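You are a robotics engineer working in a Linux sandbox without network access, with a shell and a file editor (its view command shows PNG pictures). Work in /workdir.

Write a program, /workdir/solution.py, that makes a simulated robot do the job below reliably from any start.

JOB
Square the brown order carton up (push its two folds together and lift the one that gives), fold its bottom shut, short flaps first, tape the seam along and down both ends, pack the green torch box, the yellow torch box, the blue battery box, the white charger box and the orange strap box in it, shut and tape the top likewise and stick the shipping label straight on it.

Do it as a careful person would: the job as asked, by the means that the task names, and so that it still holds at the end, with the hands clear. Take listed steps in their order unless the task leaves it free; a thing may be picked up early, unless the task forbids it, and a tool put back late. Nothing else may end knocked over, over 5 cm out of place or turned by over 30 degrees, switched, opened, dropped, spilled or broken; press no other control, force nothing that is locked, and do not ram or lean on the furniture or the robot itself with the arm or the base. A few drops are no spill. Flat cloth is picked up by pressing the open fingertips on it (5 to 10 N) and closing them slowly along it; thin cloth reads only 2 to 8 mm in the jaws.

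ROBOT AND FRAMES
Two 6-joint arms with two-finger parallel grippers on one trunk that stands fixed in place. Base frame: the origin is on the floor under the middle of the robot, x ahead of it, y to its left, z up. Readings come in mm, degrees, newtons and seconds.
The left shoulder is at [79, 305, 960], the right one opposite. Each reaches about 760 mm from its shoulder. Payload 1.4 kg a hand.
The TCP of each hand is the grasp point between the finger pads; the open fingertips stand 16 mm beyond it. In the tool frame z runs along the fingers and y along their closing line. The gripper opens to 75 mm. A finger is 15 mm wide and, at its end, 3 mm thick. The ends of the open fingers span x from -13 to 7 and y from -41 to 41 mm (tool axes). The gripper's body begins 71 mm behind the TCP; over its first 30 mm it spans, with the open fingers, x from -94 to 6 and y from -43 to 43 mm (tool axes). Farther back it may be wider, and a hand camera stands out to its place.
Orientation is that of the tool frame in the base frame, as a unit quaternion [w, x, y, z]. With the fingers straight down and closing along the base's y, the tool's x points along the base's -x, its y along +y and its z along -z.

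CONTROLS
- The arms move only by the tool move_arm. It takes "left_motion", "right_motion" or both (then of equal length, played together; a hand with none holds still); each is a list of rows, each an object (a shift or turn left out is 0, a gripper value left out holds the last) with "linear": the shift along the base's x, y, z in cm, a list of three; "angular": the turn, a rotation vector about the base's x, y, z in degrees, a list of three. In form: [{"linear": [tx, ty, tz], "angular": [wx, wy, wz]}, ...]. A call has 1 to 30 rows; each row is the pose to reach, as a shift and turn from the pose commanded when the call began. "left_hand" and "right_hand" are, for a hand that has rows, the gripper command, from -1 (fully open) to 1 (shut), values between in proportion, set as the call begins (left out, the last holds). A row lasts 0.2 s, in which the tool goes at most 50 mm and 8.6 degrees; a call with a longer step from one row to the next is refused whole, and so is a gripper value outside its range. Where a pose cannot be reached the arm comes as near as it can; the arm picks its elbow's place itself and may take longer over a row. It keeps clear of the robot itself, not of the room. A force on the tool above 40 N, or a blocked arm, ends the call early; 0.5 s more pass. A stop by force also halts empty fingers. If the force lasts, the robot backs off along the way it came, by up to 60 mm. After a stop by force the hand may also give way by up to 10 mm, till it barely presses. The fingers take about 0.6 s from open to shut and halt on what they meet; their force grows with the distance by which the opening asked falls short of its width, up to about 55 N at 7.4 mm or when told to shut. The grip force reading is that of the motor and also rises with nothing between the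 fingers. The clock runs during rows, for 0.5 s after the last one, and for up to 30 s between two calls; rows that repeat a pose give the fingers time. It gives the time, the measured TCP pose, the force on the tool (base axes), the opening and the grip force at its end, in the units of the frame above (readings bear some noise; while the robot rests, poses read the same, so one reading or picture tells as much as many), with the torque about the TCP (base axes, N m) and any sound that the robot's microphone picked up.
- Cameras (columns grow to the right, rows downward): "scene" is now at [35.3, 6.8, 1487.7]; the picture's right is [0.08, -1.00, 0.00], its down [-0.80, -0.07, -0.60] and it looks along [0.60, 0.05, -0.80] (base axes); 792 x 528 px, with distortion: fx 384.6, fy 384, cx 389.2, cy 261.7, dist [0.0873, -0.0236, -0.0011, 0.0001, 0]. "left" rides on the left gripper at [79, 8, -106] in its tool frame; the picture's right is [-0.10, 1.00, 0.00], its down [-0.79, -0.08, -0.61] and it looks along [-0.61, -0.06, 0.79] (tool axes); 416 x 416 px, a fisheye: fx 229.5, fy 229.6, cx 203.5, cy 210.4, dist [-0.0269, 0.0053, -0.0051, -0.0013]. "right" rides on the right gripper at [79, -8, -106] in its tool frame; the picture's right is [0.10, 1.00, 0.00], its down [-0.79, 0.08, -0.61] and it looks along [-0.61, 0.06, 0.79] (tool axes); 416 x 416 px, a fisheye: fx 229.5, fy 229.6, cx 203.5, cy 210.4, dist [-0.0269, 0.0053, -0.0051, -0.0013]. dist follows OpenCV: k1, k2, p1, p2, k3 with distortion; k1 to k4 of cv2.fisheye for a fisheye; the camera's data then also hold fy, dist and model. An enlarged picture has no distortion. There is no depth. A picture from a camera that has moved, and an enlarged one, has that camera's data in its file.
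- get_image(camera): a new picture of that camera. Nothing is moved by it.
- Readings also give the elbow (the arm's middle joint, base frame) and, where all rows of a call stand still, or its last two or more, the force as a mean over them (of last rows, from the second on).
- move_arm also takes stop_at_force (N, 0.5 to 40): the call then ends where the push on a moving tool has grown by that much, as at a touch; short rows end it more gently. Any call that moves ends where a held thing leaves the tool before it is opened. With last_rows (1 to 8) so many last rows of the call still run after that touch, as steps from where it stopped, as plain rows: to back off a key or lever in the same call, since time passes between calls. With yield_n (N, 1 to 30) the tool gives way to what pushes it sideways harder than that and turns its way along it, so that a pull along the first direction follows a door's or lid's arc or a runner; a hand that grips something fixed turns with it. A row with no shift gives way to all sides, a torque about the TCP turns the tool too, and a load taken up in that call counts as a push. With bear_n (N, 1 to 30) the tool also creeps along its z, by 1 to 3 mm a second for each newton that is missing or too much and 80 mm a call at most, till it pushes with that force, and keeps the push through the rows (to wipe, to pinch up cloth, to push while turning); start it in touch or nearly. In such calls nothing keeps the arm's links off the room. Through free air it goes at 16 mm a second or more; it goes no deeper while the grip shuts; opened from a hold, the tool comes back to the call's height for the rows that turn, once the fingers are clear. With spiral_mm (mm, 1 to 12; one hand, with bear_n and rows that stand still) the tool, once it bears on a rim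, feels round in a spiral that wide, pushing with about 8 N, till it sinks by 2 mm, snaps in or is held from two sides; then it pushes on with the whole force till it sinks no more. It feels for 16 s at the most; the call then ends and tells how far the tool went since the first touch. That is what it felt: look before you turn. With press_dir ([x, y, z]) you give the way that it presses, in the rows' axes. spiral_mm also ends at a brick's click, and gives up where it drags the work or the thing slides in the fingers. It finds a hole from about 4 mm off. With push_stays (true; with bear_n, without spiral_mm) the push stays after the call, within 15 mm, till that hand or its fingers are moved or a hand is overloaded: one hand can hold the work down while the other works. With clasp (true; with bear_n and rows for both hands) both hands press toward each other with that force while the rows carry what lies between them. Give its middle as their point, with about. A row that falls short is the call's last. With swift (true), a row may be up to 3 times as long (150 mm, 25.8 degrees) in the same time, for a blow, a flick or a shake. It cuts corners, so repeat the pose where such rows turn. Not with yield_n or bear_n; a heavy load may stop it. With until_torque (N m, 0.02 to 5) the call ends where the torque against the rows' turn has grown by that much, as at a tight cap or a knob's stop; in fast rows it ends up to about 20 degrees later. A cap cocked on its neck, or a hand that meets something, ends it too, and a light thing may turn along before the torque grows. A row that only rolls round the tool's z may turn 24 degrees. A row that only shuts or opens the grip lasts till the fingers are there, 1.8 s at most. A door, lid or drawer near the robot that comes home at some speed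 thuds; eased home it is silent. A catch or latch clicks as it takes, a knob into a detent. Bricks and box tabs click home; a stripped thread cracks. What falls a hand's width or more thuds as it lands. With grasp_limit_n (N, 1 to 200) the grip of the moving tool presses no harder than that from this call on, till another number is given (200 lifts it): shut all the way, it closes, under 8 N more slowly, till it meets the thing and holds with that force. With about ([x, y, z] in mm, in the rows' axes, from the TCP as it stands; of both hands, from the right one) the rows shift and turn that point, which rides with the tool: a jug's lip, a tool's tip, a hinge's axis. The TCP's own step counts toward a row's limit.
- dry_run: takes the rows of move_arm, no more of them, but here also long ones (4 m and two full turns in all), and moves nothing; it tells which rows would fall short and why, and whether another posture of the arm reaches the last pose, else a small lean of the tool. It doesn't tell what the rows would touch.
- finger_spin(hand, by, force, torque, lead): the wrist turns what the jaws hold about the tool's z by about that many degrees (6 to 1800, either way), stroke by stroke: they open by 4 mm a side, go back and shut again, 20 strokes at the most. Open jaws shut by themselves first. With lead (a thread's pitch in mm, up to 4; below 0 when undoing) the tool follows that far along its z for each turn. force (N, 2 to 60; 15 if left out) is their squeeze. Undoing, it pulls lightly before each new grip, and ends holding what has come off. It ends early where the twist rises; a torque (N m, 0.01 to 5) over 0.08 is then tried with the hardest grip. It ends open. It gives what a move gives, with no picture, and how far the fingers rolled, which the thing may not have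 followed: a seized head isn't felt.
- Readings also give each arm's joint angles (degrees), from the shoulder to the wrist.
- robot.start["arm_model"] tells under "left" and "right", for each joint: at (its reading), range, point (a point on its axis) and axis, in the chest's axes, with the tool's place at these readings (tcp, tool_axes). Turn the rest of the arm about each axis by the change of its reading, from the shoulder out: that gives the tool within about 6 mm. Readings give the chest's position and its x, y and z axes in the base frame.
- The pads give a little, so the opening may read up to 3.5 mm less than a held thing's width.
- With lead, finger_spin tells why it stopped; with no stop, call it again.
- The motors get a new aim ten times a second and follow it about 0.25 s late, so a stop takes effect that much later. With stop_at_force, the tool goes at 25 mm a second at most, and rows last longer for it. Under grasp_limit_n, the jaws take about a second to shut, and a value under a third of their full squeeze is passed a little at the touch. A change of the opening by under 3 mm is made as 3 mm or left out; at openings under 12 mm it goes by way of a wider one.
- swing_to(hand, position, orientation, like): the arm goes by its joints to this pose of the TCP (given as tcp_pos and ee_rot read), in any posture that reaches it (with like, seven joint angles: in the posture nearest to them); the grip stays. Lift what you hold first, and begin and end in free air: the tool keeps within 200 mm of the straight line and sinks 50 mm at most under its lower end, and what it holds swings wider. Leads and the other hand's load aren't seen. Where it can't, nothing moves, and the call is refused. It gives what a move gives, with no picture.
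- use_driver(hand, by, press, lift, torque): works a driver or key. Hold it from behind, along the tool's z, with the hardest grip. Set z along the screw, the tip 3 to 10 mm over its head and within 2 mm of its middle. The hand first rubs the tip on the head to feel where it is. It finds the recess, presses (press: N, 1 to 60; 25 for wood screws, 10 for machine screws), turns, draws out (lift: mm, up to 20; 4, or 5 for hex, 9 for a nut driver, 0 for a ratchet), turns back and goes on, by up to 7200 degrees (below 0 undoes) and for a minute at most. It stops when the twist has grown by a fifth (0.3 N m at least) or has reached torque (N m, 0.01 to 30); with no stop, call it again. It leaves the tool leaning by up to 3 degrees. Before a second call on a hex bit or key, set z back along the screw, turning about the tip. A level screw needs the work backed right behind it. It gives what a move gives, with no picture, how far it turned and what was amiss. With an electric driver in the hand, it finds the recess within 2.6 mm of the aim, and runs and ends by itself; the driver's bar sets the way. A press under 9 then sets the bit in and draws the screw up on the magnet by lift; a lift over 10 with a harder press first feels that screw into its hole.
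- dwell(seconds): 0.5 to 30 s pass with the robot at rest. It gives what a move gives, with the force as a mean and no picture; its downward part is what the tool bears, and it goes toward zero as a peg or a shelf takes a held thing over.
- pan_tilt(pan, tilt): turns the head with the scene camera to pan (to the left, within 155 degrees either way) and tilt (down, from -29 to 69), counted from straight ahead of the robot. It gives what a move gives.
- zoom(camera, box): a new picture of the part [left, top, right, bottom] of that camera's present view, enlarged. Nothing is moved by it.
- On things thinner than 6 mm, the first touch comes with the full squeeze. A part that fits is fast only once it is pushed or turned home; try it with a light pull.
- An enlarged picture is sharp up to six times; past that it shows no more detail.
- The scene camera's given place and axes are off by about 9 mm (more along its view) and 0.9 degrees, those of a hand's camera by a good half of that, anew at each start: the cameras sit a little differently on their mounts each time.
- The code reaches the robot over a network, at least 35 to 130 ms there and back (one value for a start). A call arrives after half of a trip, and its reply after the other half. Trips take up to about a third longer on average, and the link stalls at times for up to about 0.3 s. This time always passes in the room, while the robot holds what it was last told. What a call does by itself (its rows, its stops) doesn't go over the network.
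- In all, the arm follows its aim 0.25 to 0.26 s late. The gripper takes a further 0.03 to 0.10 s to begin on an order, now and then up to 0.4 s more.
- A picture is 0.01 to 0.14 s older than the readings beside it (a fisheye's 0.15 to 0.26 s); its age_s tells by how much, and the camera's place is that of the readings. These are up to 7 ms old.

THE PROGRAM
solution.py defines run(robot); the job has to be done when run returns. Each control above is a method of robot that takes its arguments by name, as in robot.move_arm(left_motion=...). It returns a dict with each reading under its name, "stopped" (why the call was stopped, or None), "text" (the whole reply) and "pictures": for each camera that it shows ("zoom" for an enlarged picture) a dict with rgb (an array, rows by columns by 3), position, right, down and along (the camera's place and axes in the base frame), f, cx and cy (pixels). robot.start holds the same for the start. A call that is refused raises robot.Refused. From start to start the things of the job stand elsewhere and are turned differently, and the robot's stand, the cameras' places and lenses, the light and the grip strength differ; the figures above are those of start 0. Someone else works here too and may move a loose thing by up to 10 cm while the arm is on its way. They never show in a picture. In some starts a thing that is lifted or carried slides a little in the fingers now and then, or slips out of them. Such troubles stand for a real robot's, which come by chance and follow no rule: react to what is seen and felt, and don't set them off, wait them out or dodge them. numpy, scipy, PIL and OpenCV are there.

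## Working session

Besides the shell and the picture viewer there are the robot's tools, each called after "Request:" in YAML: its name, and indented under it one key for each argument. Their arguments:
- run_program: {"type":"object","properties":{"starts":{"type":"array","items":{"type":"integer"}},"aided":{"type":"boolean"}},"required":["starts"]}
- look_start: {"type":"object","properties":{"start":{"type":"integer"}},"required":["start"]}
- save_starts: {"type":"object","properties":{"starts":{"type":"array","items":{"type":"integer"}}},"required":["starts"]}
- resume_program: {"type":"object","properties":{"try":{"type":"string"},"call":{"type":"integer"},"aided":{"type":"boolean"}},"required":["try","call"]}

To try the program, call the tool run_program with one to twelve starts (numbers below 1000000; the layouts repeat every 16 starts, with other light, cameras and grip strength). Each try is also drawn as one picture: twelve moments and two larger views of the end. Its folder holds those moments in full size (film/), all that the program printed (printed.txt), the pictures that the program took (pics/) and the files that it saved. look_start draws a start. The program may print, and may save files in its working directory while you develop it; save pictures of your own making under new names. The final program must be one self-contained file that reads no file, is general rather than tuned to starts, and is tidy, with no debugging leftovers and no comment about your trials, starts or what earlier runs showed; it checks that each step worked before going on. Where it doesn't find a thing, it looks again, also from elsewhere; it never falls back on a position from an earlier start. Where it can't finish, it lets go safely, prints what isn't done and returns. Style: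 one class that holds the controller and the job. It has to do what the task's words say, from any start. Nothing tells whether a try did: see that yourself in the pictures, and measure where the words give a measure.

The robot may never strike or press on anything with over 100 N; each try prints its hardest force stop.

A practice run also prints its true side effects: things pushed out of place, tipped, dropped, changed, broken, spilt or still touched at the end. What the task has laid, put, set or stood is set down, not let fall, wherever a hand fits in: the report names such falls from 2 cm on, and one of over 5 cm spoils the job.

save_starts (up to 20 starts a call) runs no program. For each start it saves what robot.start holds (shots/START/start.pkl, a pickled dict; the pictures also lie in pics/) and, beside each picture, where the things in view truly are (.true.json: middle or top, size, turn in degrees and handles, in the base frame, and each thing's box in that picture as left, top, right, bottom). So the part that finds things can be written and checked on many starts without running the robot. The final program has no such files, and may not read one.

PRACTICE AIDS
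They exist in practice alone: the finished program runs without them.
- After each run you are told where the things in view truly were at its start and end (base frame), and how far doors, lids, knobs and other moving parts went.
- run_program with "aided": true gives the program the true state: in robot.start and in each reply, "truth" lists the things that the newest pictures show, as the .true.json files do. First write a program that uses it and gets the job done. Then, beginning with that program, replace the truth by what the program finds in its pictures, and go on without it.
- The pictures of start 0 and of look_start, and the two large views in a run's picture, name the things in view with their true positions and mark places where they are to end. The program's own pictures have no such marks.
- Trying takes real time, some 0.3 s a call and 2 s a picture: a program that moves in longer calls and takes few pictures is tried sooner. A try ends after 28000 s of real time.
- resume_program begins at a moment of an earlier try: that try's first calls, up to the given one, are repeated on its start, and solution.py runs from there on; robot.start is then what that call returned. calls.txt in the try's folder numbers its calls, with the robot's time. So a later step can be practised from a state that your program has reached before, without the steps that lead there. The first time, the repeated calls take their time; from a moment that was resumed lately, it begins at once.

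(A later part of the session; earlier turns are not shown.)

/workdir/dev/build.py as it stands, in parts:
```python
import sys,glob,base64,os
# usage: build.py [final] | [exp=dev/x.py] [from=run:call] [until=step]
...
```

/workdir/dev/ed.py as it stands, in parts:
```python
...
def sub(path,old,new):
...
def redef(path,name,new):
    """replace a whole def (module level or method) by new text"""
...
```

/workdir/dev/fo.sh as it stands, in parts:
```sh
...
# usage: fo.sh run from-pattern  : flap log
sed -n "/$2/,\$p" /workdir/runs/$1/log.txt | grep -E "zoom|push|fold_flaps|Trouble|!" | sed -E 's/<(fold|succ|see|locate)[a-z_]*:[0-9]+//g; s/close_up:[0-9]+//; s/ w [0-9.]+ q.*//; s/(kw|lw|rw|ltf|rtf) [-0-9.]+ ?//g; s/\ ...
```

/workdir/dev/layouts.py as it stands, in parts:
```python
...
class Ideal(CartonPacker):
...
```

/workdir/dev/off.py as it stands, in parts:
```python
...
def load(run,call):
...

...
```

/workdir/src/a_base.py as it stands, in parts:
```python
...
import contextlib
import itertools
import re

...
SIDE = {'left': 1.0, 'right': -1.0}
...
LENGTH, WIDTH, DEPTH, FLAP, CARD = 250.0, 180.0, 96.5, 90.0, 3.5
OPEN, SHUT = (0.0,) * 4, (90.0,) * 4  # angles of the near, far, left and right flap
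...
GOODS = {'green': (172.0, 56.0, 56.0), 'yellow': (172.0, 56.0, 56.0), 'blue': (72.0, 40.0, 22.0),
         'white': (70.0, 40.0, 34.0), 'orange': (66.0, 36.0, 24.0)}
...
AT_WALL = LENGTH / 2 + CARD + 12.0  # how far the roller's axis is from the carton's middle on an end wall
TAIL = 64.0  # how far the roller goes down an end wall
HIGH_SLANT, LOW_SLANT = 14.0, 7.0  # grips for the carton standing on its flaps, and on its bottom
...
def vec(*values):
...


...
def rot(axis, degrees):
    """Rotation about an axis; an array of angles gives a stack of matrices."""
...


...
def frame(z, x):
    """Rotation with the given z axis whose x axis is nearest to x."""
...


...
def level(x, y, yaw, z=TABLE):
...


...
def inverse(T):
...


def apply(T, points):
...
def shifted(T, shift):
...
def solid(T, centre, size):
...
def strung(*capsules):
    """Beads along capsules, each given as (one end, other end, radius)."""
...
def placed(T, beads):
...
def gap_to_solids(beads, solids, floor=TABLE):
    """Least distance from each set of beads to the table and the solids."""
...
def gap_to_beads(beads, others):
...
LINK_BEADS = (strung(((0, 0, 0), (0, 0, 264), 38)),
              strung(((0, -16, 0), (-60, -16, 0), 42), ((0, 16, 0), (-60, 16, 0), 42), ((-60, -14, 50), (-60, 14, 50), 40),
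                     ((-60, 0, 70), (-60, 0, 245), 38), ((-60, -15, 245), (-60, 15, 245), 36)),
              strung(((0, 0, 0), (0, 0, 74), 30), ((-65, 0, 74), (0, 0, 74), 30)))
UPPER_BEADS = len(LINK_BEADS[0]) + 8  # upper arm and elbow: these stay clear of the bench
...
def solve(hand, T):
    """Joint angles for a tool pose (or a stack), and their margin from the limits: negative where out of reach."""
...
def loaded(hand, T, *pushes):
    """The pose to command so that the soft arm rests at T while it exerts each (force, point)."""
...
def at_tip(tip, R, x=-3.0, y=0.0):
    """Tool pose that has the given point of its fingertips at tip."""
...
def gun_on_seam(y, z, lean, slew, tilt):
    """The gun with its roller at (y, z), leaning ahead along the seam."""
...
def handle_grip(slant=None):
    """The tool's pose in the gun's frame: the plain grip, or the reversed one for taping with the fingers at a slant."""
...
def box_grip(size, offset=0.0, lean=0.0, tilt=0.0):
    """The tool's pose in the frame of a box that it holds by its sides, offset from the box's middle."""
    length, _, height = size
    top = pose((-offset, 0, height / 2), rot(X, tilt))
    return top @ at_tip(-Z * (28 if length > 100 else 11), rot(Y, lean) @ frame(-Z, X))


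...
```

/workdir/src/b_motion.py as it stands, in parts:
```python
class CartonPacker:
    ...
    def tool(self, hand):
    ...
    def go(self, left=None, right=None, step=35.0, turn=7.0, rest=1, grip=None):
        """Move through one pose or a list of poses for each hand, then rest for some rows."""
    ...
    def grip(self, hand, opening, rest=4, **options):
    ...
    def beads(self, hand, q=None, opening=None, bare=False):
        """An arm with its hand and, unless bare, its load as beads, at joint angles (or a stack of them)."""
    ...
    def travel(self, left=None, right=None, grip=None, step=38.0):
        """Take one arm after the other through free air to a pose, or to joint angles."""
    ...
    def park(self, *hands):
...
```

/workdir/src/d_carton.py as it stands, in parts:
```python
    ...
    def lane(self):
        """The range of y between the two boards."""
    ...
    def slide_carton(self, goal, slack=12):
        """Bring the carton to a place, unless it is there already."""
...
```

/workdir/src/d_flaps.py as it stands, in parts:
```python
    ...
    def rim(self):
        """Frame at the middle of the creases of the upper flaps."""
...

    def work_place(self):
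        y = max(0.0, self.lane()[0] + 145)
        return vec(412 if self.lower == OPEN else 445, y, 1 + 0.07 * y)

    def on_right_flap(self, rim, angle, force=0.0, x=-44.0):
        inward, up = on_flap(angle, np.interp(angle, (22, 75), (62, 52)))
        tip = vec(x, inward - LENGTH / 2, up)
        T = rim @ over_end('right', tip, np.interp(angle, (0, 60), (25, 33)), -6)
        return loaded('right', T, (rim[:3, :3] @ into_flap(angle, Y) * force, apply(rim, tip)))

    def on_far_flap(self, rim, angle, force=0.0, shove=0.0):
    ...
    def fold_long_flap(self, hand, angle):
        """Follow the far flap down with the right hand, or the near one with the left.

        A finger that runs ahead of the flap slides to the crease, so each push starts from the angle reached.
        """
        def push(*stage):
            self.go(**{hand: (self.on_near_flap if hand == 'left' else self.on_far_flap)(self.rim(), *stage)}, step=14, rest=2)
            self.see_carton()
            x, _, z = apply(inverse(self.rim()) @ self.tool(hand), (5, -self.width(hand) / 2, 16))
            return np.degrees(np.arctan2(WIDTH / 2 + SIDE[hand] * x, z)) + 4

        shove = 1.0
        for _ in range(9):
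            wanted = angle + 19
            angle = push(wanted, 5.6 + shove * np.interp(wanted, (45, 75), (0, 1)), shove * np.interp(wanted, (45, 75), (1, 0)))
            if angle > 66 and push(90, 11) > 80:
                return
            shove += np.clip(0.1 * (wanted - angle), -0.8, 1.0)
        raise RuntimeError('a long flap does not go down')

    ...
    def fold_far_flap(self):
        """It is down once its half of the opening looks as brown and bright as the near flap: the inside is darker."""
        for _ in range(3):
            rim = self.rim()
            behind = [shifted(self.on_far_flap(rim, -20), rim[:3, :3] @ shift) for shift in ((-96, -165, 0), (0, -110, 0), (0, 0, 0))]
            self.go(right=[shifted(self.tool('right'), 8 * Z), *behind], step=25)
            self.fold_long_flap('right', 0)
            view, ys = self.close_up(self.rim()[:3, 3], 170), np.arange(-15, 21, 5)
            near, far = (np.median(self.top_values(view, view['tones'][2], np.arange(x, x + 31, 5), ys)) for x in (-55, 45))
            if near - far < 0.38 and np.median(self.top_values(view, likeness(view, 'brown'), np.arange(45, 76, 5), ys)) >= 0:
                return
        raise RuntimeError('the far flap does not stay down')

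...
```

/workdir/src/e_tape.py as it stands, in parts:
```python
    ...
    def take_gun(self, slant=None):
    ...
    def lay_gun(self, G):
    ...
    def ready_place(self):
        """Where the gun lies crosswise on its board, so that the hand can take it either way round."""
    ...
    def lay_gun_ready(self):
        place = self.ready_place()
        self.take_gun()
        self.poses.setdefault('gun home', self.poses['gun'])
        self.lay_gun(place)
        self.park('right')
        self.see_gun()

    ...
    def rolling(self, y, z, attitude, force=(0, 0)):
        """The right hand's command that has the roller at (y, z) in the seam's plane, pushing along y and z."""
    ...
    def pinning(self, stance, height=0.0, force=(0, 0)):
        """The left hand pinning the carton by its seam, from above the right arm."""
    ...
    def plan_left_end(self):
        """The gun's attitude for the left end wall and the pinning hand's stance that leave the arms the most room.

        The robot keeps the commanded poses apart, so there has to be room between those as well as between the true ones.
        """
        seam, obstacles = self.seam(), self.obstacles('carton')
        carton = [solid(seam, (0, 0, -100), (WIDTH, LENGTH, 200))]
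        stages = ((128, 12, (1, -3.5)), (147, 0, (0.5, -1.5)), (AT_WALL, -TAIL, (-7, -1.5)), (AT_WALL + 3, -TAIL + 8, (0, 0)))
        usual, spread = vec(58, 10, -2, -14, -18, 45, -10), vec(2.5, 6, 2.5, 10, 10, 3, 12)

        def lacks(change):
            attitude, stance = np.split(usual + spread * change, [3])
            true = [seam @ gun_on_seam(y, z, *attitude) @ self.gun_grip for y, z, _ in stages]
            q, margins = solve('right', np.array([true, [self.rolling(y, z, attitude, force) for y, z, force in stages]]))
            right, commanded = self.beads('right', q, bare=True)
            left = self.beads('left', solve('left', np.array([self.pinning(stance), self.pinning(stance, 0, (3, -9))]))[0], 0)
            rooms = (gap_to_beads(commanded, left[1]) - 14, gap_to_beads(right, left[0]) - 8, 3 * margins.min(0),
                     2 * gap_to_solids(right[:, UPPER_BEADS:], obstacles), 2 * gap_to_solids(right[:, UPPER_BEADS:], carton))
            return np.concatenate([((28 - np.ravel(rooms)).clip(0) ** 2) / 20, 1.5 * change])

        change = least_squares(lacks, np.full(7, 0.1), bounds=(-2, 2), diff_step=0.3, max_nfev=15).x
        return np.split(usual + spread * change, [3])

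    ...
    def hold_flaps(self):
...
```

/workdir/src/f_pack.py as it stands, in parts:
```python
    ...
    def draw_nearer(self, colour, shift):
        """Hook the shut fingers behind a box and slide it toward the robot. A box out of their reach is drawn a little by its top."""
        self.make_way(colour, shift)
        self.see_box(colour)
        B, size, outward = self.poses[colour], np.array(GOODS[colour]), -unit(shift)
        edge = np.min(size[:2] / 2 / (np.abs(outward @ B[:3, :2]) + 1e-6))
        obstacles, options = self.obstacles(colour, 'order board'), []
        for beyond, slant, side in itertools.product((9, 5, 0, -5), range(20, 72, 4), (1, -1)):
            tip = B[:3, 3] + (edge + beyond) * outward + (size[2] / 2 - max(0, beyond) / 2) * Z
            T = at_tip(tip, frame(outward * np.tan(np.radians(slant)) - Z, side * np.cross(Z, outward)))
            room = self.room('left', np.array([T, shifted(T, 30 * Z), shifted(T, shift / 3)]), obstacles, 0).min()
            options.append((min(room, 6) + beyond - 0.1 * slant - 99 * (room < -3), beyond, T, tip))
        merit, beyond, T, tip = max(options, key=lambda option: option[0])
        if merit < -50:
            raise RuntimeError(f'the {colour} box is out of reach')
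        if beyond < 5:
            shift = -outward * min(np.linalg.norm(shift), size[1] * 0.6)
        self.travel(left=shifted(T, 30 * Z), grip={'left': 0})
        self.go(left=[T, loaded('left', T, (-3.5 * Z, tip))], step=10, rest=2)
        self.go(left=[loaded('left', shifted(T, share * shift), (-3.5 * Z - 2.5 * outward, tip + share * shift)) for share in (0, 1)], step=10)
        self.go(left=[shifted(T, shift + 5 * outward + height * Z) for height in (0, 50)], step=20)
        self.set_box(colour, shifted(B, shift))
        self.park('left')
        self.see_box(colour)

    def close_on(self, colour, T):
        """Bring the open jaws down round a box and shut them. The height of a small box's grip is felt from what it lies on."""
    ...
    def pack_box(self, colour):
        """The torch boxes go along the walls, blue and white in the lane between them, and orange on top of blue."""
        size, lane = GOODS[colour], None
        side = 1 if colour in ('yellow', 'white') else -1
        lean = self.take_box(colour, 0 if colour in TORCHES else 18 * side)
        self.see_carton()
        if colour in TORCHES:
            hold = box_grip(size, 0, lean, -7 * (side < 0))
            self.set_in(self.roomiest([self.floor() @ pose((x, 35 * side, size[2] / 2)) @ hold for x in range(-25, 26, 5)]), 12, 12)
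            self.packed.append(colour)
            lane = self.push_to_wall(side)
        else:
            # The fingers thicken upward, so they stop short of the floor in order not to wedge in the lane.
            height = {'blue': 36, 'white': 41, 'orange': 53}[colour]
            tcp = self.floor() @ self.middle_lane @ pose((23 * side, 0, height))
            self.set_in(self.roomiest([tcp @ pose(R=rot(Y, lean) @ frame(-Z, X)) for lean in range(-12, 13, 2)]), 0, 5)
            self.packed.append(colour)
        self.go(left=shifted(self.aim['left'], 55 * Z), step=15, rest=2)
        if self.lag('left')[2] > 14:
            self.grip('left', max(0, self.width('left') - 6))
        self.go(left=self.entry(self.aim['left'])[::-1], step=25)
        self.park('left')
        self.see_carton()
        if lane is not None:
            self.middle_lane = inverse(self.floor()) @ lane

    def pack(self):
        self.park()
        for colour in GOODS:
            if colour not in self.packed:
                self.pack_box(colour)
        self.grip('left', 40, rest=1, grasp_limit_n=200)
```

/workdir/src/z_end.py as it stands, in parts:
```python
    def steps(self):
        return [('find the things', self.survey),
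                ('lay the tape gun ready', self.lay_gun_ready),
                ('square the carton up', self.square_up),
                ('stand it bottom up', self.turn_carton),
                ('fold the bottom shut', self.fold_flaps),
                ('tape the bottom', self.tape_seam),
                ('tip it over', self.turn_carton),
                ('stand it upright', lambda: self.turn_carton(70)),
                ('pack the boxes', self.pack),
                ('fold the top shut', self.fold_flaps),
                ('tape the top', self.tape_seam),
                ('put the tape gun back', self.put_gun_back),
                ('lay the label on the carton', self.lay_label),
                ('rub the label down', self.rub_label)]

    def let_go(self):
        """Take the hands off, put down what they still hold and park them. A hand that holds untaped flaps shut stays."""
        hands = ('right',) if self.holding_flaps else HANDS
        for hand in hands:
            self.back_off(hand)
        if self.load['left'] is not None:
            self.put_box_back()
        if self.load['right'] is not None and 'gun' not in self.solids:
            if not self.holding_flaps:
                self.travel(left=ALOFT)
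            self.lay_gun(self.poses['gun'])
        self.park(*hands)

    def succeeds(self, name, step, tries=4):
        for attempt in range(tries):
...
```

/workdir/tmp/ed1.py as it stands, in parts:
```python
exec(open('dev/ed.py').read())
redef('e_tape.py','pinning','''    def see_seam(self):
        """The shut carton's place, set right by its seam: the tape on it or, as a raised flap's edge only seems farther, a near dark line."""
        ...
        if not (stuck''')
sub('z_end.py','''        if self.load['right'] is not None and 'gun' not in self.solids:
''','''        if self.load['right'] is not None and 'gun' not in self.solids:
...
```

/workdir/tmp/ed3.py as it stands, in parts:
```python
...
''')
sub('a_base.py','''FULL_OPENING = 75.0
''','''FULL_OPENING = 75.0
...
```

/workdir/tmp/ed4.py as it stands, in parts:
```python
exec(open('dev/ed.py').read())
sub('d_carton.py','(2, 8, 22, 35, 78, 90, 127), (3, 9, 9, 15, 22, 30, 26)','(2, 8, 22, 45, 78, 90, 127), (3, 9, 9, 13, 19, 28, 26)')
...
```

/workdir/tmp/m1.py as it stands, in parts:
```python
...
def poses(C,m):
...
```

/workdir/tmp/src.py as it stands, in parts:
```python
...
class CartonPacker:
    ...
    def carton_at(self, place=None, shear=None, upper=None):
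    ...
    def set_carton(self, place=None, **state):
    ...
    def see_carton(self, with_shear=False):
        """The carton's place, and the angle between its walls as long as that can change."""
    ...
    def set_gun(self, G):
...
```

```bash
cd /workdir; cat > tmp/le.py <<'EOF'
exec(open('dev/layouts.py').read())
def plan(c,usual=vec(58, 8, -2, -14, -18, 45, -10), spread=vec(2.5, 2.5, 2.5, 10, 10, 3, 12)):
    self=c
    seam, obstacles = self.seam(), self.obstacles('carton')
    carton = [solid(seam, (0, 0, -100), (WIDTH, LENGTH, 200))]
    stages = ((128, 12, (1, -3.5)), (147, 0, (0.5, -1.5)), (AT_WALL, -TAIL, (-7, -1.5)), (AT_WALL + 3, -TAIL + 8, (0, 0)))
    def rooms(change):
        attitude, stance = np.split(usual + spread * change, [3])
        true = [seam @ gun_on_seam(y, z, *attitude) @ self.gun_grip for y, z, _ in stages]
        q, margins = solve('right', np.array([true, [self.rolling(y, z, attitude, force) for y, z, force in stages]]))
        right, commanded = self.beads('right', q, bare=True)
        left = self.beads('left', solve('left', np.array([self.pinning(stance), self.pinning(stance, 0, (3, -9))]))[0], 0)
        return np.array((gap_to_beads(commanded, left[1]) - 14, gap_to_beads(right, left[0]) - 8, 3 * margins.min(0),
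                 2 * gap_to_solids(right[:, UPPER_BEADS:], obstacles), 2 * gap_to_solids(right[:, UPPER_BEADS:], carton)))
    def lacks(change): return np.concatenate([((28 - np.ravel(rooms(change))).clip(0) ** 2) / 20, 1.5 * change])
    change = least_squares(lacks, np.full(7, 0.1), bounds=(-2, 2), diff_step=0.3, max_nfev=15).x
    return (usual + spread * change).round().astype(int), rooms(change).min(1).round().astype(int)
def right_end(c):
    out=[]
    up,low=((-10,0,t+(0 if c.lower==OPEN else 4)) for t in (0,5))
    st=[(-AT_WALL-50,-50,low,(0,0)),(-AT_WALL,-TAIL,low,(6.5,0)),(-AT_WALL,-8,up,(4.5,0)),(-90,12,(-5,0,0),(1.5,-6)),(22,12,(0,0,0),(1,-6.5))]
    T=np.array([[c.seam()@gun_on_seam(y,z,*a)@c.gun_grip for y,z,a,f in st],[c.rolling(*s) for s in st]])
    q,m=solve('right',T); B=c.beads('right',q[0],bare=True)
    return m.min(0).round().astype(int), round(gap_to_solids(B[:,UPPER_BEADS:],c.obstacles('carton')).min())
if __name__=='__main__':
  for s,lower in ((10,SHUT),(2,SHUT),(2,OPEN),(8,SHUT)):
    c=Ideal(s); c.set_gun(c.ready_place()); c.lying=False; c.shear=90.; c.lower=lower; c.upper=SHUT
    if lower==SHUT:
        for k in GOODS: del c.solids[k]
    del c.solids['gun']; c.gun_grip=handle_grip(HIGH_SLANT if lower==OPEN else LOW_SLANT); c.opening={'left':0,'right':23}
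    c.roller_error=vec(5,-12,10) if s!=8 else vec(10,5,-12)
    x0,y0,_=c.work_place(); print('S',s,lower[0],'lane',np.round(c.lane()))
    for dx in (10,-15,-35):
        for yaw in (1,6,11):
            c.set_carton((x0+dx,y0+8,yaw)); print(c.place.round(),*plan(c),'| right',*right_end(c))
EOF
python3 tmp/le.py
```

```text
S 10 90.0 lane [-115.  381.]
[455.  38.   1.] [ 53  13  -6 -13 -17  46 -10] [ 24  43 -44   1  40] | right [16  9 15 20 24] 98
[455.  38.   6.] [ 53  13  -2  -3   1  51 -10] [14 29  2 11 56] | right [17 11 16 21 25] 96
[455.  38.  11.] [55 10  1  1 -9 50  2] [ 8 25 12 28 71] | right [18 13 17 22 26] 95
[430.  38.   1.] [ 53  13  -3  -4 -11  49  -8] [ 13  26 -33  -5  43] | right [15  7 15 19 22] 82
[430.  38.   6.] [ 53  13   0  -3 -14  50  -6] [ 4 19  8 13 59] | right [15  9 15 20 23] 87
[430.  38.  11.] [ 53   9   3   4 -14  48  -1] [ 1 17 12 46 75] | right [16 11 17 21 24] 95
[410.  38.   1.] [ 53  13  -2  -2 -12  47  -1] [  9  22 -25  -3  47] | right [15  6 15 18 20] 69
[410.  38.   6.] [ 53  13   3   5 -18  47  -1] [-1 15  8 40 63] | right [15  7 15 20 21] 74
[410.  38.  11.] [ 53   7   3   6 -21  48  -5] [-8  8  7 42 80] | right [15  9 16 21 22] 81
S 2 90.0 lane [-97. 383.]
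[455.  56.   1.] [ 53  13  -7 -16 -15  45 -13] [ 25  38 -80 -12  41] | right [16 10 15 20 25] 95
[455.  56.   6.] [ 53  13  -4   6 -21  51 -11] [ 16  30 -29  -7  46] | right [17 11 16 21 26] 95
[455.  56.  11.] [53 13  1 -2 -9 51  4] [ 6 25  7 31 60] | right [18 14 17 23 27] 95
[430.  56.   1.] [ 53  13  -4  -8 -15  47 -14] [ 19  30 -67 -16  36] | right [15  8 14 18 23] 86
[430.  56.   6.] [ 53  13  -2   0 -10  51  11] [  5  20 -21  -4  50] | right [16  9 15 20 24] 91
[430.  56.  11.] [ 53  13   3   0 -13  51  -3] [-3 13  9 43 64] | right [17 11 16 21 25] 95
[410.  56.   1.] [ 53  13  -3  -3 -23  47 -21] [ 10  21 -59 -14  35] | right [15  7 14 17 20] 73
[410.  56.   6.] [ 53  13  -1  -4 -13  48 -17] [ -4   8 -15   3  54] | right [15  8 15 19 22] 78
[410.  56.  11.] [ 53  11   3   6 -19  50   0] [-12   3   4  42  68] | right [16 10 16 21 23] 84
S 2 0.0 lane [-97. 383.]
[422.  56.   1.] [ 53  13  -7 -14  -9  50 -26] [ 18  28 -38  86  13] | right [18  7 14 23 20] 61
[422.  56.   6.] [ 53  13  -6  -7 -15  47 -16] [ 5 18  8 90 27] | right [18 10 16 27 24] 65
[422.  56.  11.] [ 57  10  -1  -4 -18  48 -11] [ -2  13   7 126  48] | right [18 11 18 29 27] 70
[397.  56.   1.] [ 53  13  -7 -13 -12  50 -34] [  6  13 -28  78  19] | right [16  7 13 21 16] 50
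[397.  56.   6.] [ 53  13  -2   4 -10  47  -5] [ -1  10   6 116  31] | right [19  9 16 26 21] 53
[397.  56.  11.] [ 54   9   3   0 -11  49  -6] [ -4   9   2 110  52] | right [19 11 18 29 24] 58
[377.  56.   1.] [ 53  13  -5  -9 -12  50 -33] [ -3   1 -24  94  24] | right [13  6 13 19 13] 43
[377.  56.   6.] [ 53  13   3  -7 -15  47  -8] [ -4   8  -1 103  38] | right [16  9 17 25 18] 47
[377.  56.  11.] [ 53   7   3  -5 -17  48 -12] [-10  -1  -5  91  57] | right [19 11 19 28 22] 51
S 8 90.0 lane [-158.  395.]
[455.   8.   1.] [ 56  11  -3 -14 -19  46 -11] [15 28 18 42 68] | right [22 15 23 27 27] 78
[455.   8.   6.] [ 59   7   0  -6 -14  48  -8] [13 26 17 40 88] | right [23 17 24 28 28] 85
[455.   8.  11.] [ 62   4   2   3  -9  50 -14] [  9  20  20  42 107] | right [24 19 24 29 29] 74
[430.   8.   1.] [ 57  10  -2  -6 -19  46 -12] [10 24 15 28 74] | right [18 15 20 24 25] 64
[430.   8.   6.] [ 59   5   1  -6 -17  47 -10] [ 6 18 15 43 93] | right [22 16 22 25 27] 70
[430.   8.  11.] [ 63   3   3   6 -13  48 -32] [ -2  17  23  37 111] | right [23 18 24 26 28] 77
[410.   8.   1.] [ 57   8  -1  -8 -22  45 -12] [ 4 19 12 32 79] | right [14 15 16 21 23] 57
[410.   8.   6.] [ 59   4   2   1 -25  47 -19] [-1 17 13 42 98] | right [18 16 19 22 25] 62
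[410.   8.  11.] [ 53  13  -5   6 -18  44 -33] [-14   2  52   6  56] | right [22 17 22 23 27] 67
```

```bash
cd /workdir; cat > tmp/ff.py <<'EOF'
exec(open('dev/off.py').read())
names=['upper']*len(LINK_BEADS[0])+['fore']*len(LINK_BEADS[1])+['wrist']*len(LINK_BEADS[2])
for run in sys.argv[1:]:
    for line in open('runs/%s/log.txt'%run):
        m=re.match(r'#(\d+) (fold_far_flap|push):\d+<(fold_\w+).* r p',line)
        if not m: continue
        c=load(run,int(m[1])); rim=c.rim(); T=inverse(rim)@c.tool('right'); A=inverse(rim)@c.aim['right']
        q,mg=solve('right',c.tool('right')); B=c.beads('right',q,0); far=c.carton_at(upper=(60,-2,90,90))[4:5]
        g=np.array([gap_to_solids(b[None],far,floor=0) for b in B]); i=g.argmin()
        print(run[4:],m[1],m[2][:4],'B' if c.lower==OPEN else 'T',c.place.round(),'tip',apply(T,(5,0,16)).round(),'aim',apply(A,(5,0,16)).round(),'F',c.reading['right_ft_force'],'m %.0f %.0f'%(mg,solve('right',c.aim['right'])[1]),
              ('gap %.0f'%g[i],names[i] if i<len(names) else apply(inverse(c.tool('right')),B[i,:3]).round().tolist()) if m[2]!='push' else '')
EOF
python3 tmp/ff.py 137_start18 137_start24 137_start26 136_start16 136_start31 | cut -c1-200
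```

```text
start18 109 fold B [442.  42.   8.] tip [141. -34.  72.] aim [121. -10.  61.] F [-2.4, -5.2, 0.4] m 3 3 ('gap 15', [-8.0, 10.0, -55.0])
start18 110 push B [442.  42.   8.] tip [ 75. -37.  52.] aim [35. -3. 51.] F [6.5, -7.5, 1.4] m 10 10 
start18 112 push B [438.  43.   9.] tip [ 66. -43.  43.] aim [ 20. -13.  32.] F [7.7, -6.6, 3.0] m 8 7 
start18 117 push B [435.  41.   7.] tip [ 56. -37.  35.] aim [ 11. -27.  16.] F [6.4, -0.3, 4.4] m 9 10 
start18 119 push B [418.  35.   2.] tip [ 70. -27.  35.] aim [  2. -25.  19.] F [11.1, 0.4, 2.2] m 32 26 
start18 121 push B [419.  35.   2.] tip [ 69. -27.  34.] aim [ -5. -36.   7.] F [10.3, 0.8, 3.2] m 31 21 
start18 123 push B [419.  35.   2.] tip [ 69. -27.  33.] aim [-11. -38.   4.] F [9.2, 1.9, 3.2] m 31 20 
start18 125 push B [418.  35.   2.] tip [ 68. -27.  33.] aim [-18. -39.   2.] F [9.9, 1.9, 2.3] m 30 19 
start18 127 push B [418.  34.   2.] tip [ 67. -26.  33.] aim [-24. -40.   1.] F [8.7, 1.6, 3.4] m 31 18 
start18 129 push B [418.  34.   2.] tip [ 65. -27.  31.] aim [-29. -45.  -4.] F [9.3, 1.8, 4.4] m 31 16 
start24 143 fold B [431.  -8.   3.] tip [145. -36.  65.] aim [121. -10.  61.] F [1.5, -5.4, 1.2] m 29 30 ('gap 12', [-20.0, 20.0, -80.0])
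start24 144 push B [431.  -8.   3.] tip [ 65. -13.  57.] aim [34. -5. 51.] F [5.3, -0.4, 1.7] m 36 34 
start24 146 push B [423.  -8.   1.] tip [ 62. -14.  51.] aim [ 18. -20.  27.] F [2.4, 1.7, 2.7] m 37 29 
start24 148 push B [421.  -9.   0.] tip [ 52. -17.  43.] aim [ 10. -31.  15.] F [5.2, 2.4, 3.7] m 33 25 
start24 150 push B [422.  -9.   1.] tip [ 30. -38.  22.] aim [ 10. -47.  -2.] F [3.2, 0.0, 4.7] m 26 23 
start24 152 push B [422.  -9.   0.] tip [ 30. -41.  -1.] aim [ 23. -64. -41.] F [0.2, 0.5, 10.9] m 32 31 
start24 412 fold T [454.   4.   0.] tip [125. -11.  70.] aim [121. -10.  61.] F [0.1, -1.1, 1.0] m 34 34 ('gap 5', [-5.0, 6.0, -33.0])
start24 413 push T [454.   4.   0.] tip [ 66. -11.  55.] aim [28. -6. 45.] F [6.7, -0.6, 1.2] m 37 35 
start24 415 push T [452.   3.  -0.] tip [ 63. -11.  53.] aim [ 16. -29.  16.] F [5.2, 2.4, 5.1] m 43 42 
start24 417 push T [453.   3.  -0.] tip [ 59. -14.  50.] aim [  7. -34.  11.] F [5.5, 2.1, 5.1] m 43 39 
start24 419 push T [453.   3.  -0.] tip [ 47. -17.  40.] aim [ -0. -38.   5.] F [3.4, 1.2, 4.1] m 44 37 
start24 421 push T [452.   3.  -0.] tip [ 32. -41.  16.] aim [  5. -57. -15.] F [2.1, 0.3, 6.5] m 43 39 
start24 423 push T [453.   3.  -0.] tip [ 30. -44.   0.] aim [ 15. -68. -44.] F [1.5, 0.0, 11.4] m 46 45 
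start26 116 fold B [444.  30.   9.] tip [125. -12.  73.] aim [121. -10.  61.] F [-1.6, -0.6, 1.3] m 1 0 ('gap 7', [-5.0, 6.0, -33.0])
start26 117 push B [444.  30.   9.] tip [ 65. -14.  60.] aim [36. -3. 52.] F [3.0, -1.5, 0.9] m 7 7 
start26 119 push B [442.  31.   9.] tip [ 60. -17.  53.] aim [ 23. -23.  22.] F [1.4, -0.1, 3.5] m 4 5 
start26 121 push B [442.  31.   9.] tip [ 57. -18.  49.] aim [ 16. -32.  13.] F [2.9, 1.7, 4.8] m 2 2 
start26 123 push B [442.  31.   9.] tip [ 50. -20.  43.] aim [ 10. -36.   7.] F [3.2, 3.4, 5.6] m 3 0 
start26 125 push B [441.  31.   9.] tip [ 30. -35.  19.] aim [  8. -47.  -8.] F [1.2, 0.5, 5.6] m 5 3 
start26 127 push B [441.  31.   9.] tip [ 30. -37.  -1.] aim [ 26. -62. -46.] F [0.3, 2.3, 10.4] m 13 15 
start26 382 fold T [458.  35.   1.] tip [121. -11.  67.] aim [121. -10.  61.] F [-1.5, -1.0, 0.1] m 32 32 ('gap 1', [-5.0, 6.0, -33.0])
start26 383 push T [458.  35.   1.] tip [ 61. -10.  58.] aim [28. -5. 44.] F [5.0, 0.3, 2.1] m 38 36 
start26 385 push T [458.  35.   1.] tip [ 58. -17.  51.] aim [ 15. -33.  11.] F [2.6, 1.3, 3.3] m 33 36 
start26 387 push T [458.  35.   1.] tip [ 58. -20.  47.] aim [  7. -38.   4.] F [3.3, 1.2, 6.0] m 32 36 
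start26 389 push T [458.  35.   1.] tip [ 55. -20.  44.] aim [  0. -42.  -1.] F [4.9, 2.1, 6.9] m 32 34 
start26 391 push T [458.  35.   1.] tip [ 50. -21.  40.] aim [ -5. -47.  -7.] F [4.4, 2.3, 7.0] m 32 33 
start26 393 push T [458.  35.   1.] tip [ 29. -36.  18.] aim [ -7. -57. -20.] F [2.5, 0.5, 5.6] m 36 34 
start26 395 push T [458.  35.   1.] tip [ 29. -39.   1.] aim [ 15. -69. -48.] F [-1.7, 1.2, 10.3] m 43 43 
start16 112 fold B [438.  -5.   4.] tip [142. -38.  66.] aim [121. -10.  61.] F [1.6, -5.8, 2.3] m 20 21 ('gap 11', [-8.0, 10.0, -55.0])
start16 113 push B [438.  -5.   4.] tip [ 61. -16.  53.] aim [35. -4. 51.] F [4.9, -1.1, 1.1] m 27 28 
start16 115 push B [427.  -4.   2.] tip [ 64. -17.  48.] aim [ 19. -21.  26.] F [7.7, 0.3, 3.6] m 36 27 
start16 117 push B [427.  -6.   1.] tip [ 63. -15.  46.] aim [ 11. -32.  14.] F [6.7, 2.3, 4.9] m 33 22 
start16 119 push B [427.  -6.   1.] tip [ 56. -16.  42.] aim [  4. -35.  10.] F [2.9, 1.6, 2.0] m 32 20 
start16 121 push B [427.  -5.   1.] tip [ 49. -22.  35.] aim [  1. -45.  -2.] F [4.1, 2.1, 5.1] m 28 18 
start16 123 push B [427.  -5.   1.] tip [ 37. -36.  10.] aim [  7. -58. -22.] F [3.2, 1.7, 4.9] m 29 23 
start16 125 push B [427.  -5.   1.] tip [ 38. -37.   2.] aim [ 24. -64. -42.] F [0.1, 2.8, 6.9] m 33 29 
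start31 172 fold B [427.   9.  -5.] tip [125. -12.  72.] aim [121. -10.  61.] F [-0.7, -2.0, -0.1] m 39 39 ('gap 6', [-5.0, 6.0, -33.0])
start31 173 push B [427.   9.  -5.] tip [ 67. -14.  58.] aim [30. -7. 48.] F [6.0, -1.7, 0.8] m 41 39 
start31 175 push B [423.  11.  -7.] tip [ 61. -15.  52.] aim [ 16. -25.  22.] F [6.1, -0.2, 3.8] m 47 41 
start31 177 push B [423.  11.  -7.] tip [ 51. -17.  44.] aim [  9. -37.  10.] F [6.6, 2.5, 3.4] m 45 36 
start31 179 push B [423.  10.  -7.] tip [ 31. -39.  22.] aim [  8. -52.  -5.] F [1.8, -1.2, 5.0] m 38 34 
start31 181 push B [423.  10.  -8.] tip [ 27. -44.  -3.] aim [ 20. -70. -44.] F [-0.5, 0.3, 11.1] m 43 41 
```

```bash
cd /workdir; grep -n "draw_nearer" runs/13[0-9]_start*/log.txt runs/12[0-9]_start*/log.txt | grep -v zoom | sed -E 's/ w [0-9.]+ q/ q/; s/  +/ /g; s/runs.//; s/log.txt:[0-9]+://' | cut -c1-170 | head -30; sed -n '/^#304 /,/^#312 /p' runs/137_start26/log.txt | grep -v zoom | cut -c1-150; python3 dev/picn.py 2 600 137_start26:293,304 && echo ok
```

```text
137_start26/#294 travel:827<draw_nearer:1723 l p [634.2 580.8 823. ] lag [-2. 0.3 -2. ] F [-3.4 -1.5 0.1] q [-22 67 45 36 92 -86]
137_start26/#295 draw_nearer:1724<take_box:1752 l p [635.3 581.4 793.9] lag [-21.3 -10.2 -32.2] F [-0.6 0. 3.5] q [-22 69 48 30 92 -87]
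137_start26/#296 ! draw_nearer:1725<take_box:1752 ['stopped in row 4 (left hand): the force on the tool passed its limit at 40 N (the readings are from after the stop); t
137_start26/#298 Trouble ('stopped in row 4 (left hand): the force on the tool passed its limit at 40 N (the readings are from after the stop); the commanded pose is now 
137_start26/#329 travel:827<draw_nearer:1723 l p [677.6 501.4 813.8] lag [ 0.2 1.3 -2.8] F [-2.2 -0.1 0.3] q [-14 72 37 39 92 -86]
137_start26/#330 draw_nearer:1724<take_box:1752 l p [684.4 500.9 790.3] lag [-26.3 -5.6 -39.5] F [5.1 0.6 3.6] q [-13 75 37 34 92 -87]
137_start26/#331 draw_nearer:1725<take_box:1752 l p [619.7 486. 788.8] lag [-41.4 -14.5 -45.9] F [3. 0.7 4.8] q [-13 56 76 15 93 -87]
137_start26/#332 draw_nearer:1726<take_box:1752 l p [619.2 485.2 827.2] lag [ 1.6 -1. 3.9] F [-0.2 0.8 0.1] q [-13 52 72 24 93 -86]
#306 see_box white [562.4 560.8 765. ] err [0.4 0.8 0. ] -0.2
#307 travel:827<take_box:1756 l p [559.5 529.2 841.5] lag [ 0.5 -0.6 -0.9] F [-1.8 -0.3 -0.3] w 65.7 q [ -17   63   43   68  103 -111]
#308 moved? white False
#309 descend:738<close_on:1739 l p [562.3 532.2 822.4] lag [-2.   1.2 -1.2] F [-0.7  0.3  0.3] w 65.7 q [ -17   65   44   65  103 -111]
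#310 descend:741<close_on:1739 l p [560.6 541.2 794.1] lag [-1.8  0.4 -2.2] F [ 1.  -0.2  0.2] w 65.7 q [ -18   67   47   60  103 -112]
#311 descend:741<close_on:1739 l p [563.1 548.2 767.7] lag [ -3.7   3.3 -15.6] F [-3.8 -2.   4.8] w 65.5 q [ -18   70   47   57  103 -113]
#312 close_on:1740<take_box:1760 l p [559.6 540.8 787.3] lag [ 1.4 -0.   4.6] F [ 1.1  0.7 -0.1] w 65.7 q [ -18   68   46   61  103 -112]
ok
```

View /workdir/tmp/s.png

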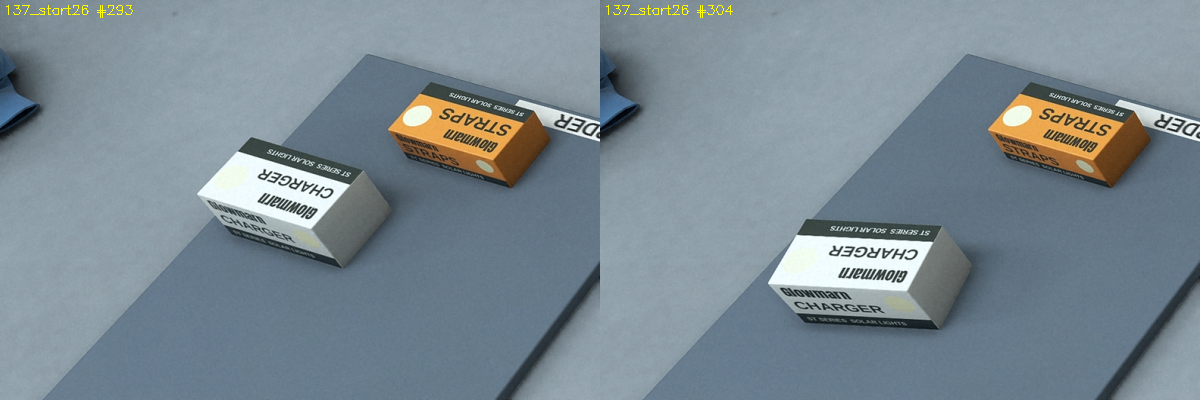

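```bash
cd /workdir; cat dev/ed.py; cat > tmp/edit1.py <<'EOF'
exec(open('dev/ed.py').read())
sub('a_base.py','''    return top @ at_tip(-Z * (28 if length > 100 else 11), rot(Y, lean) @ frame(-Z, X))''',
'''    depth = 28 + 0.45 * abs(tilt) if length > 100 else 11
    return top @ at_tip(-depth * Z, rot(Y, lean) @ frame(-Z, X))''')
sub('f_pack.py','''            hold = box_grip(size, 0, lean, -7 * (side < 0))''','''            hold = box_grip(size, 0, lean, -7 * (side < 0))''')
sub('f_pack.py','''        if beyond < 5:
            shift = -outward * min(np.linalg.norm(shift), size[1] * 0.6)
        self.travel(left=shifted(T, 30 * Z), grip={'left': 0})
        self.go(left=[T, loaded('left', T, (-3.5 * Z, tip))], step=10, rest=2)
        self.go(left=[loaded('left', shifted(T, share * shift), (-3.5 * Z - 2.5 * outward, tip + share * shift)) for share in (0, 1)], step=10)
''','''        press = -2.2 * Z
        if beyond < 5:
            shift, press = -outward * min(np.linalg.norm(shift), size[1] * 0.6), -3.5 * Z
        self.travel(left=shifted(T, 30 * Z), grip={'left': 0})
        self.go(left=[T, loaded('left', T, (press, tip))], step=10, rest=2)
        self.go(left=[loaded('left', shifted(T, share * shift), (press - 2 * outward, tip + share * shift)) for share in (0, 1)], step=8)
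''')
# one step per box
sub('f_pack.py','''        size, lane = GOODS[colour], None
        side = 1 if colour in ('yellow', 'white') else -1
''','''        if colour in self.packed:
            return
        size, lane = GOODS[colour], None
        side = 1 if colour in ('yellow', 'white') else -1
        self.park()
''')
s=open('src/f_pack.py').read(); s=s[:s.index('    def pack(self):')]; open('src/f_pack.py','w').write(s)
sub('f_pack.py','''        self.park('left')
        self.see_carton()
        if lane is not None:''','''        self.park('left')
        self.grip('left', 40, rest=1, grasp_limit_n=200)
        self.see_carton()
        if lane is not None:''')
sub('z_end.py','''                ('pack the boxes', self.pack),
''','''                *((f'pack the {colour} box', functools.partial(self.pack_box, colour)) for colour in GOODS),
''')
sub('a_base.py','import itertools\n','import functools\nimport itertools\n')
# flaps
redef('d_flaps.py','work_place','''    def work_place(self):
        """Where the flaps are folded: clear of the tools board, and turned so that the right arm reaches the left end."""
        for y in range(0, 80, 3):
            place = vec(412, y, 1 + 0.07 * y) if self.lower == OPEN else vec(447, y, 3 + 0.2 * y)
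            right_end = strung(((-WIDTH / 2, -LENGTH / 2, 4), (WIDTH / 2 + 35, -LENGTH / 2, 4), 4))
            if gap_to_solids(placed(level(*place), right_end), self.solids['tools board'], floor=0) > 14:
                break
        return place
''')
sub('d_flaps.py','''        A finger that runs ahead of the flap slides to the crease, so each push starts from the angle reached.
        """''','''        A finger that runs ahead of the flap slides to the crease, so each push starts from the angle reached,
        and a finger that has slid too far is set anew.
        """''')
sub('d_flaps.py','''            return np.degrees(np.arctan2(WIDTH / 2 + SIDE[hand] * x, z)) + 4

        shove = 1.0
        for _ in range(9):
            wanted = angle + 19
            angle = push(wanted, 5.6 + shove * np.interp(wanted, (45, 75), (0, 1)), shove * np.interp(wanted, (45, 75), (1, 0)))
            if angle > 66 and push(90, 11) > 80:
                return
            shove += np.clip(0.1 * (wanted - angle), -0.8, 1.0)
''','''            inward = WIDTH / 2 + SIDE[hand] * x
            return np.degrees(np.arctan2(inward, z)) + 4, np.hypot(inward, z)

        shove = 1.0
        for _ in range(11):
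            wanted = angle + 19
            downward = np.interp(wanted, (45, 75), (0, 1))
            angle, reach = push(wanted, 5.6 + shove * downward, shove * (1 - downward))
            if angle > 66 and push(90, 11)[0] > 80:
                return
            shove += np.clip(0.1 * (wanted - angle), -0.8, 1.0)
            if angle < 55 and reach < 47:
                push(0.5 * angle - 25)
                angle, shove = 0.5 * angle - 8, 1.5
''')
sub('d_flaps.py','''            behind = [shifted(self.on_far_flap(rim, -20), rim[:3, :3] @ shift) for shift in ((-96, -165, 0), (0, -110, 0), (0, 0, 0))]
''','''            shifts = ((-96, -165, 0), (0, -110, 22), (0, 0, 24), (0, 0, 6))
            behind = [shifted(self.on_far_flap(rim, -20), rim[:3, :3] @ shift) for shift in shifts]
''')
# taping
sub('e_tape.py','''vec(58, 10, -2, -14, -18, 45, -10), vec(2.5, 6, 2.5, 10, 10, 3, 12)''','''vec(58, 8, -2, -14, -18, 45, -10), vec(2.5, 3.2, 2.5, 10, 10, 3, 12)''')
sub('e_tape.py','''        The robot keeps the commanded poses apart, so''','''        A gun that is slewed much lays no tape. The robot keeps the commanded poses apart, so''')
sub('e_tape.py','''        place = self.ready_place()
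        self.take_gun()
        self.poses.setdefault('gun home', self.poses['gun'])
        self.lay_gun(place)
''','''        self.poses['gun ready'] = self.ready_place()
        self.take_gun()
        self.poses.setdefault('gun home', self.poses['gun'])
        self.lay_gun(self.poses['gun ready'])
''')
sub('e_tape.py','''        self.lay_gun(self.poses['gun'])
        self.park()''','''        self.lay_gun(self.poses['gun ready'])
        self.park()''')
sub('z_end.py',"self.lay_gun(self.poses['gun'])","self.lay_gun(self.poses['gun ready'])")
sub('e_tape.py','''        if not self.holding_flaps:
            self.hold_flaps()
''','''        if not self.holding_flaps:
            self.see_carton()
            self.slide_carton(vec(445, *self.work_place()[1:]), slack=25)
            self.park('right')
            self.hold_flaps()
''')
EOF
python3 tmp/edit1.py; grep -n "commanded poses apart" src/e_tape.py
```

```text
import re,sys
def sub(path,old,new):
    p='/workdir/src/'+path; s=open(p).read(); assert s.count(old)==1,(s.count(old),old[:60]); open(p,'w').write(s.replace(old,new))
def redef(path,name,new):
    """replace a whole def (module level or method) by new text"""
    p='/workdir/src/'+path; s=open(p).read(); m=re.search(r'^( *)def %s\(.*?(?=^\1(?:def |class |# -|[A-Z_]+ = )|^(?:def |class |# -)|\Z)'%name,s,re.S|re.M); assert m,name
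    tail='\n\n' if m.group(1) else '\n\n\n'
    open(p,'w').write(s[:m.start()]+(new.strip('\n')+tail if new else '')+s[m.end():])
142:        A gun that is slewed much lays no tape. The robot keeps the commanded poses apart, so there has to be room between those as well as between the true ones.
```

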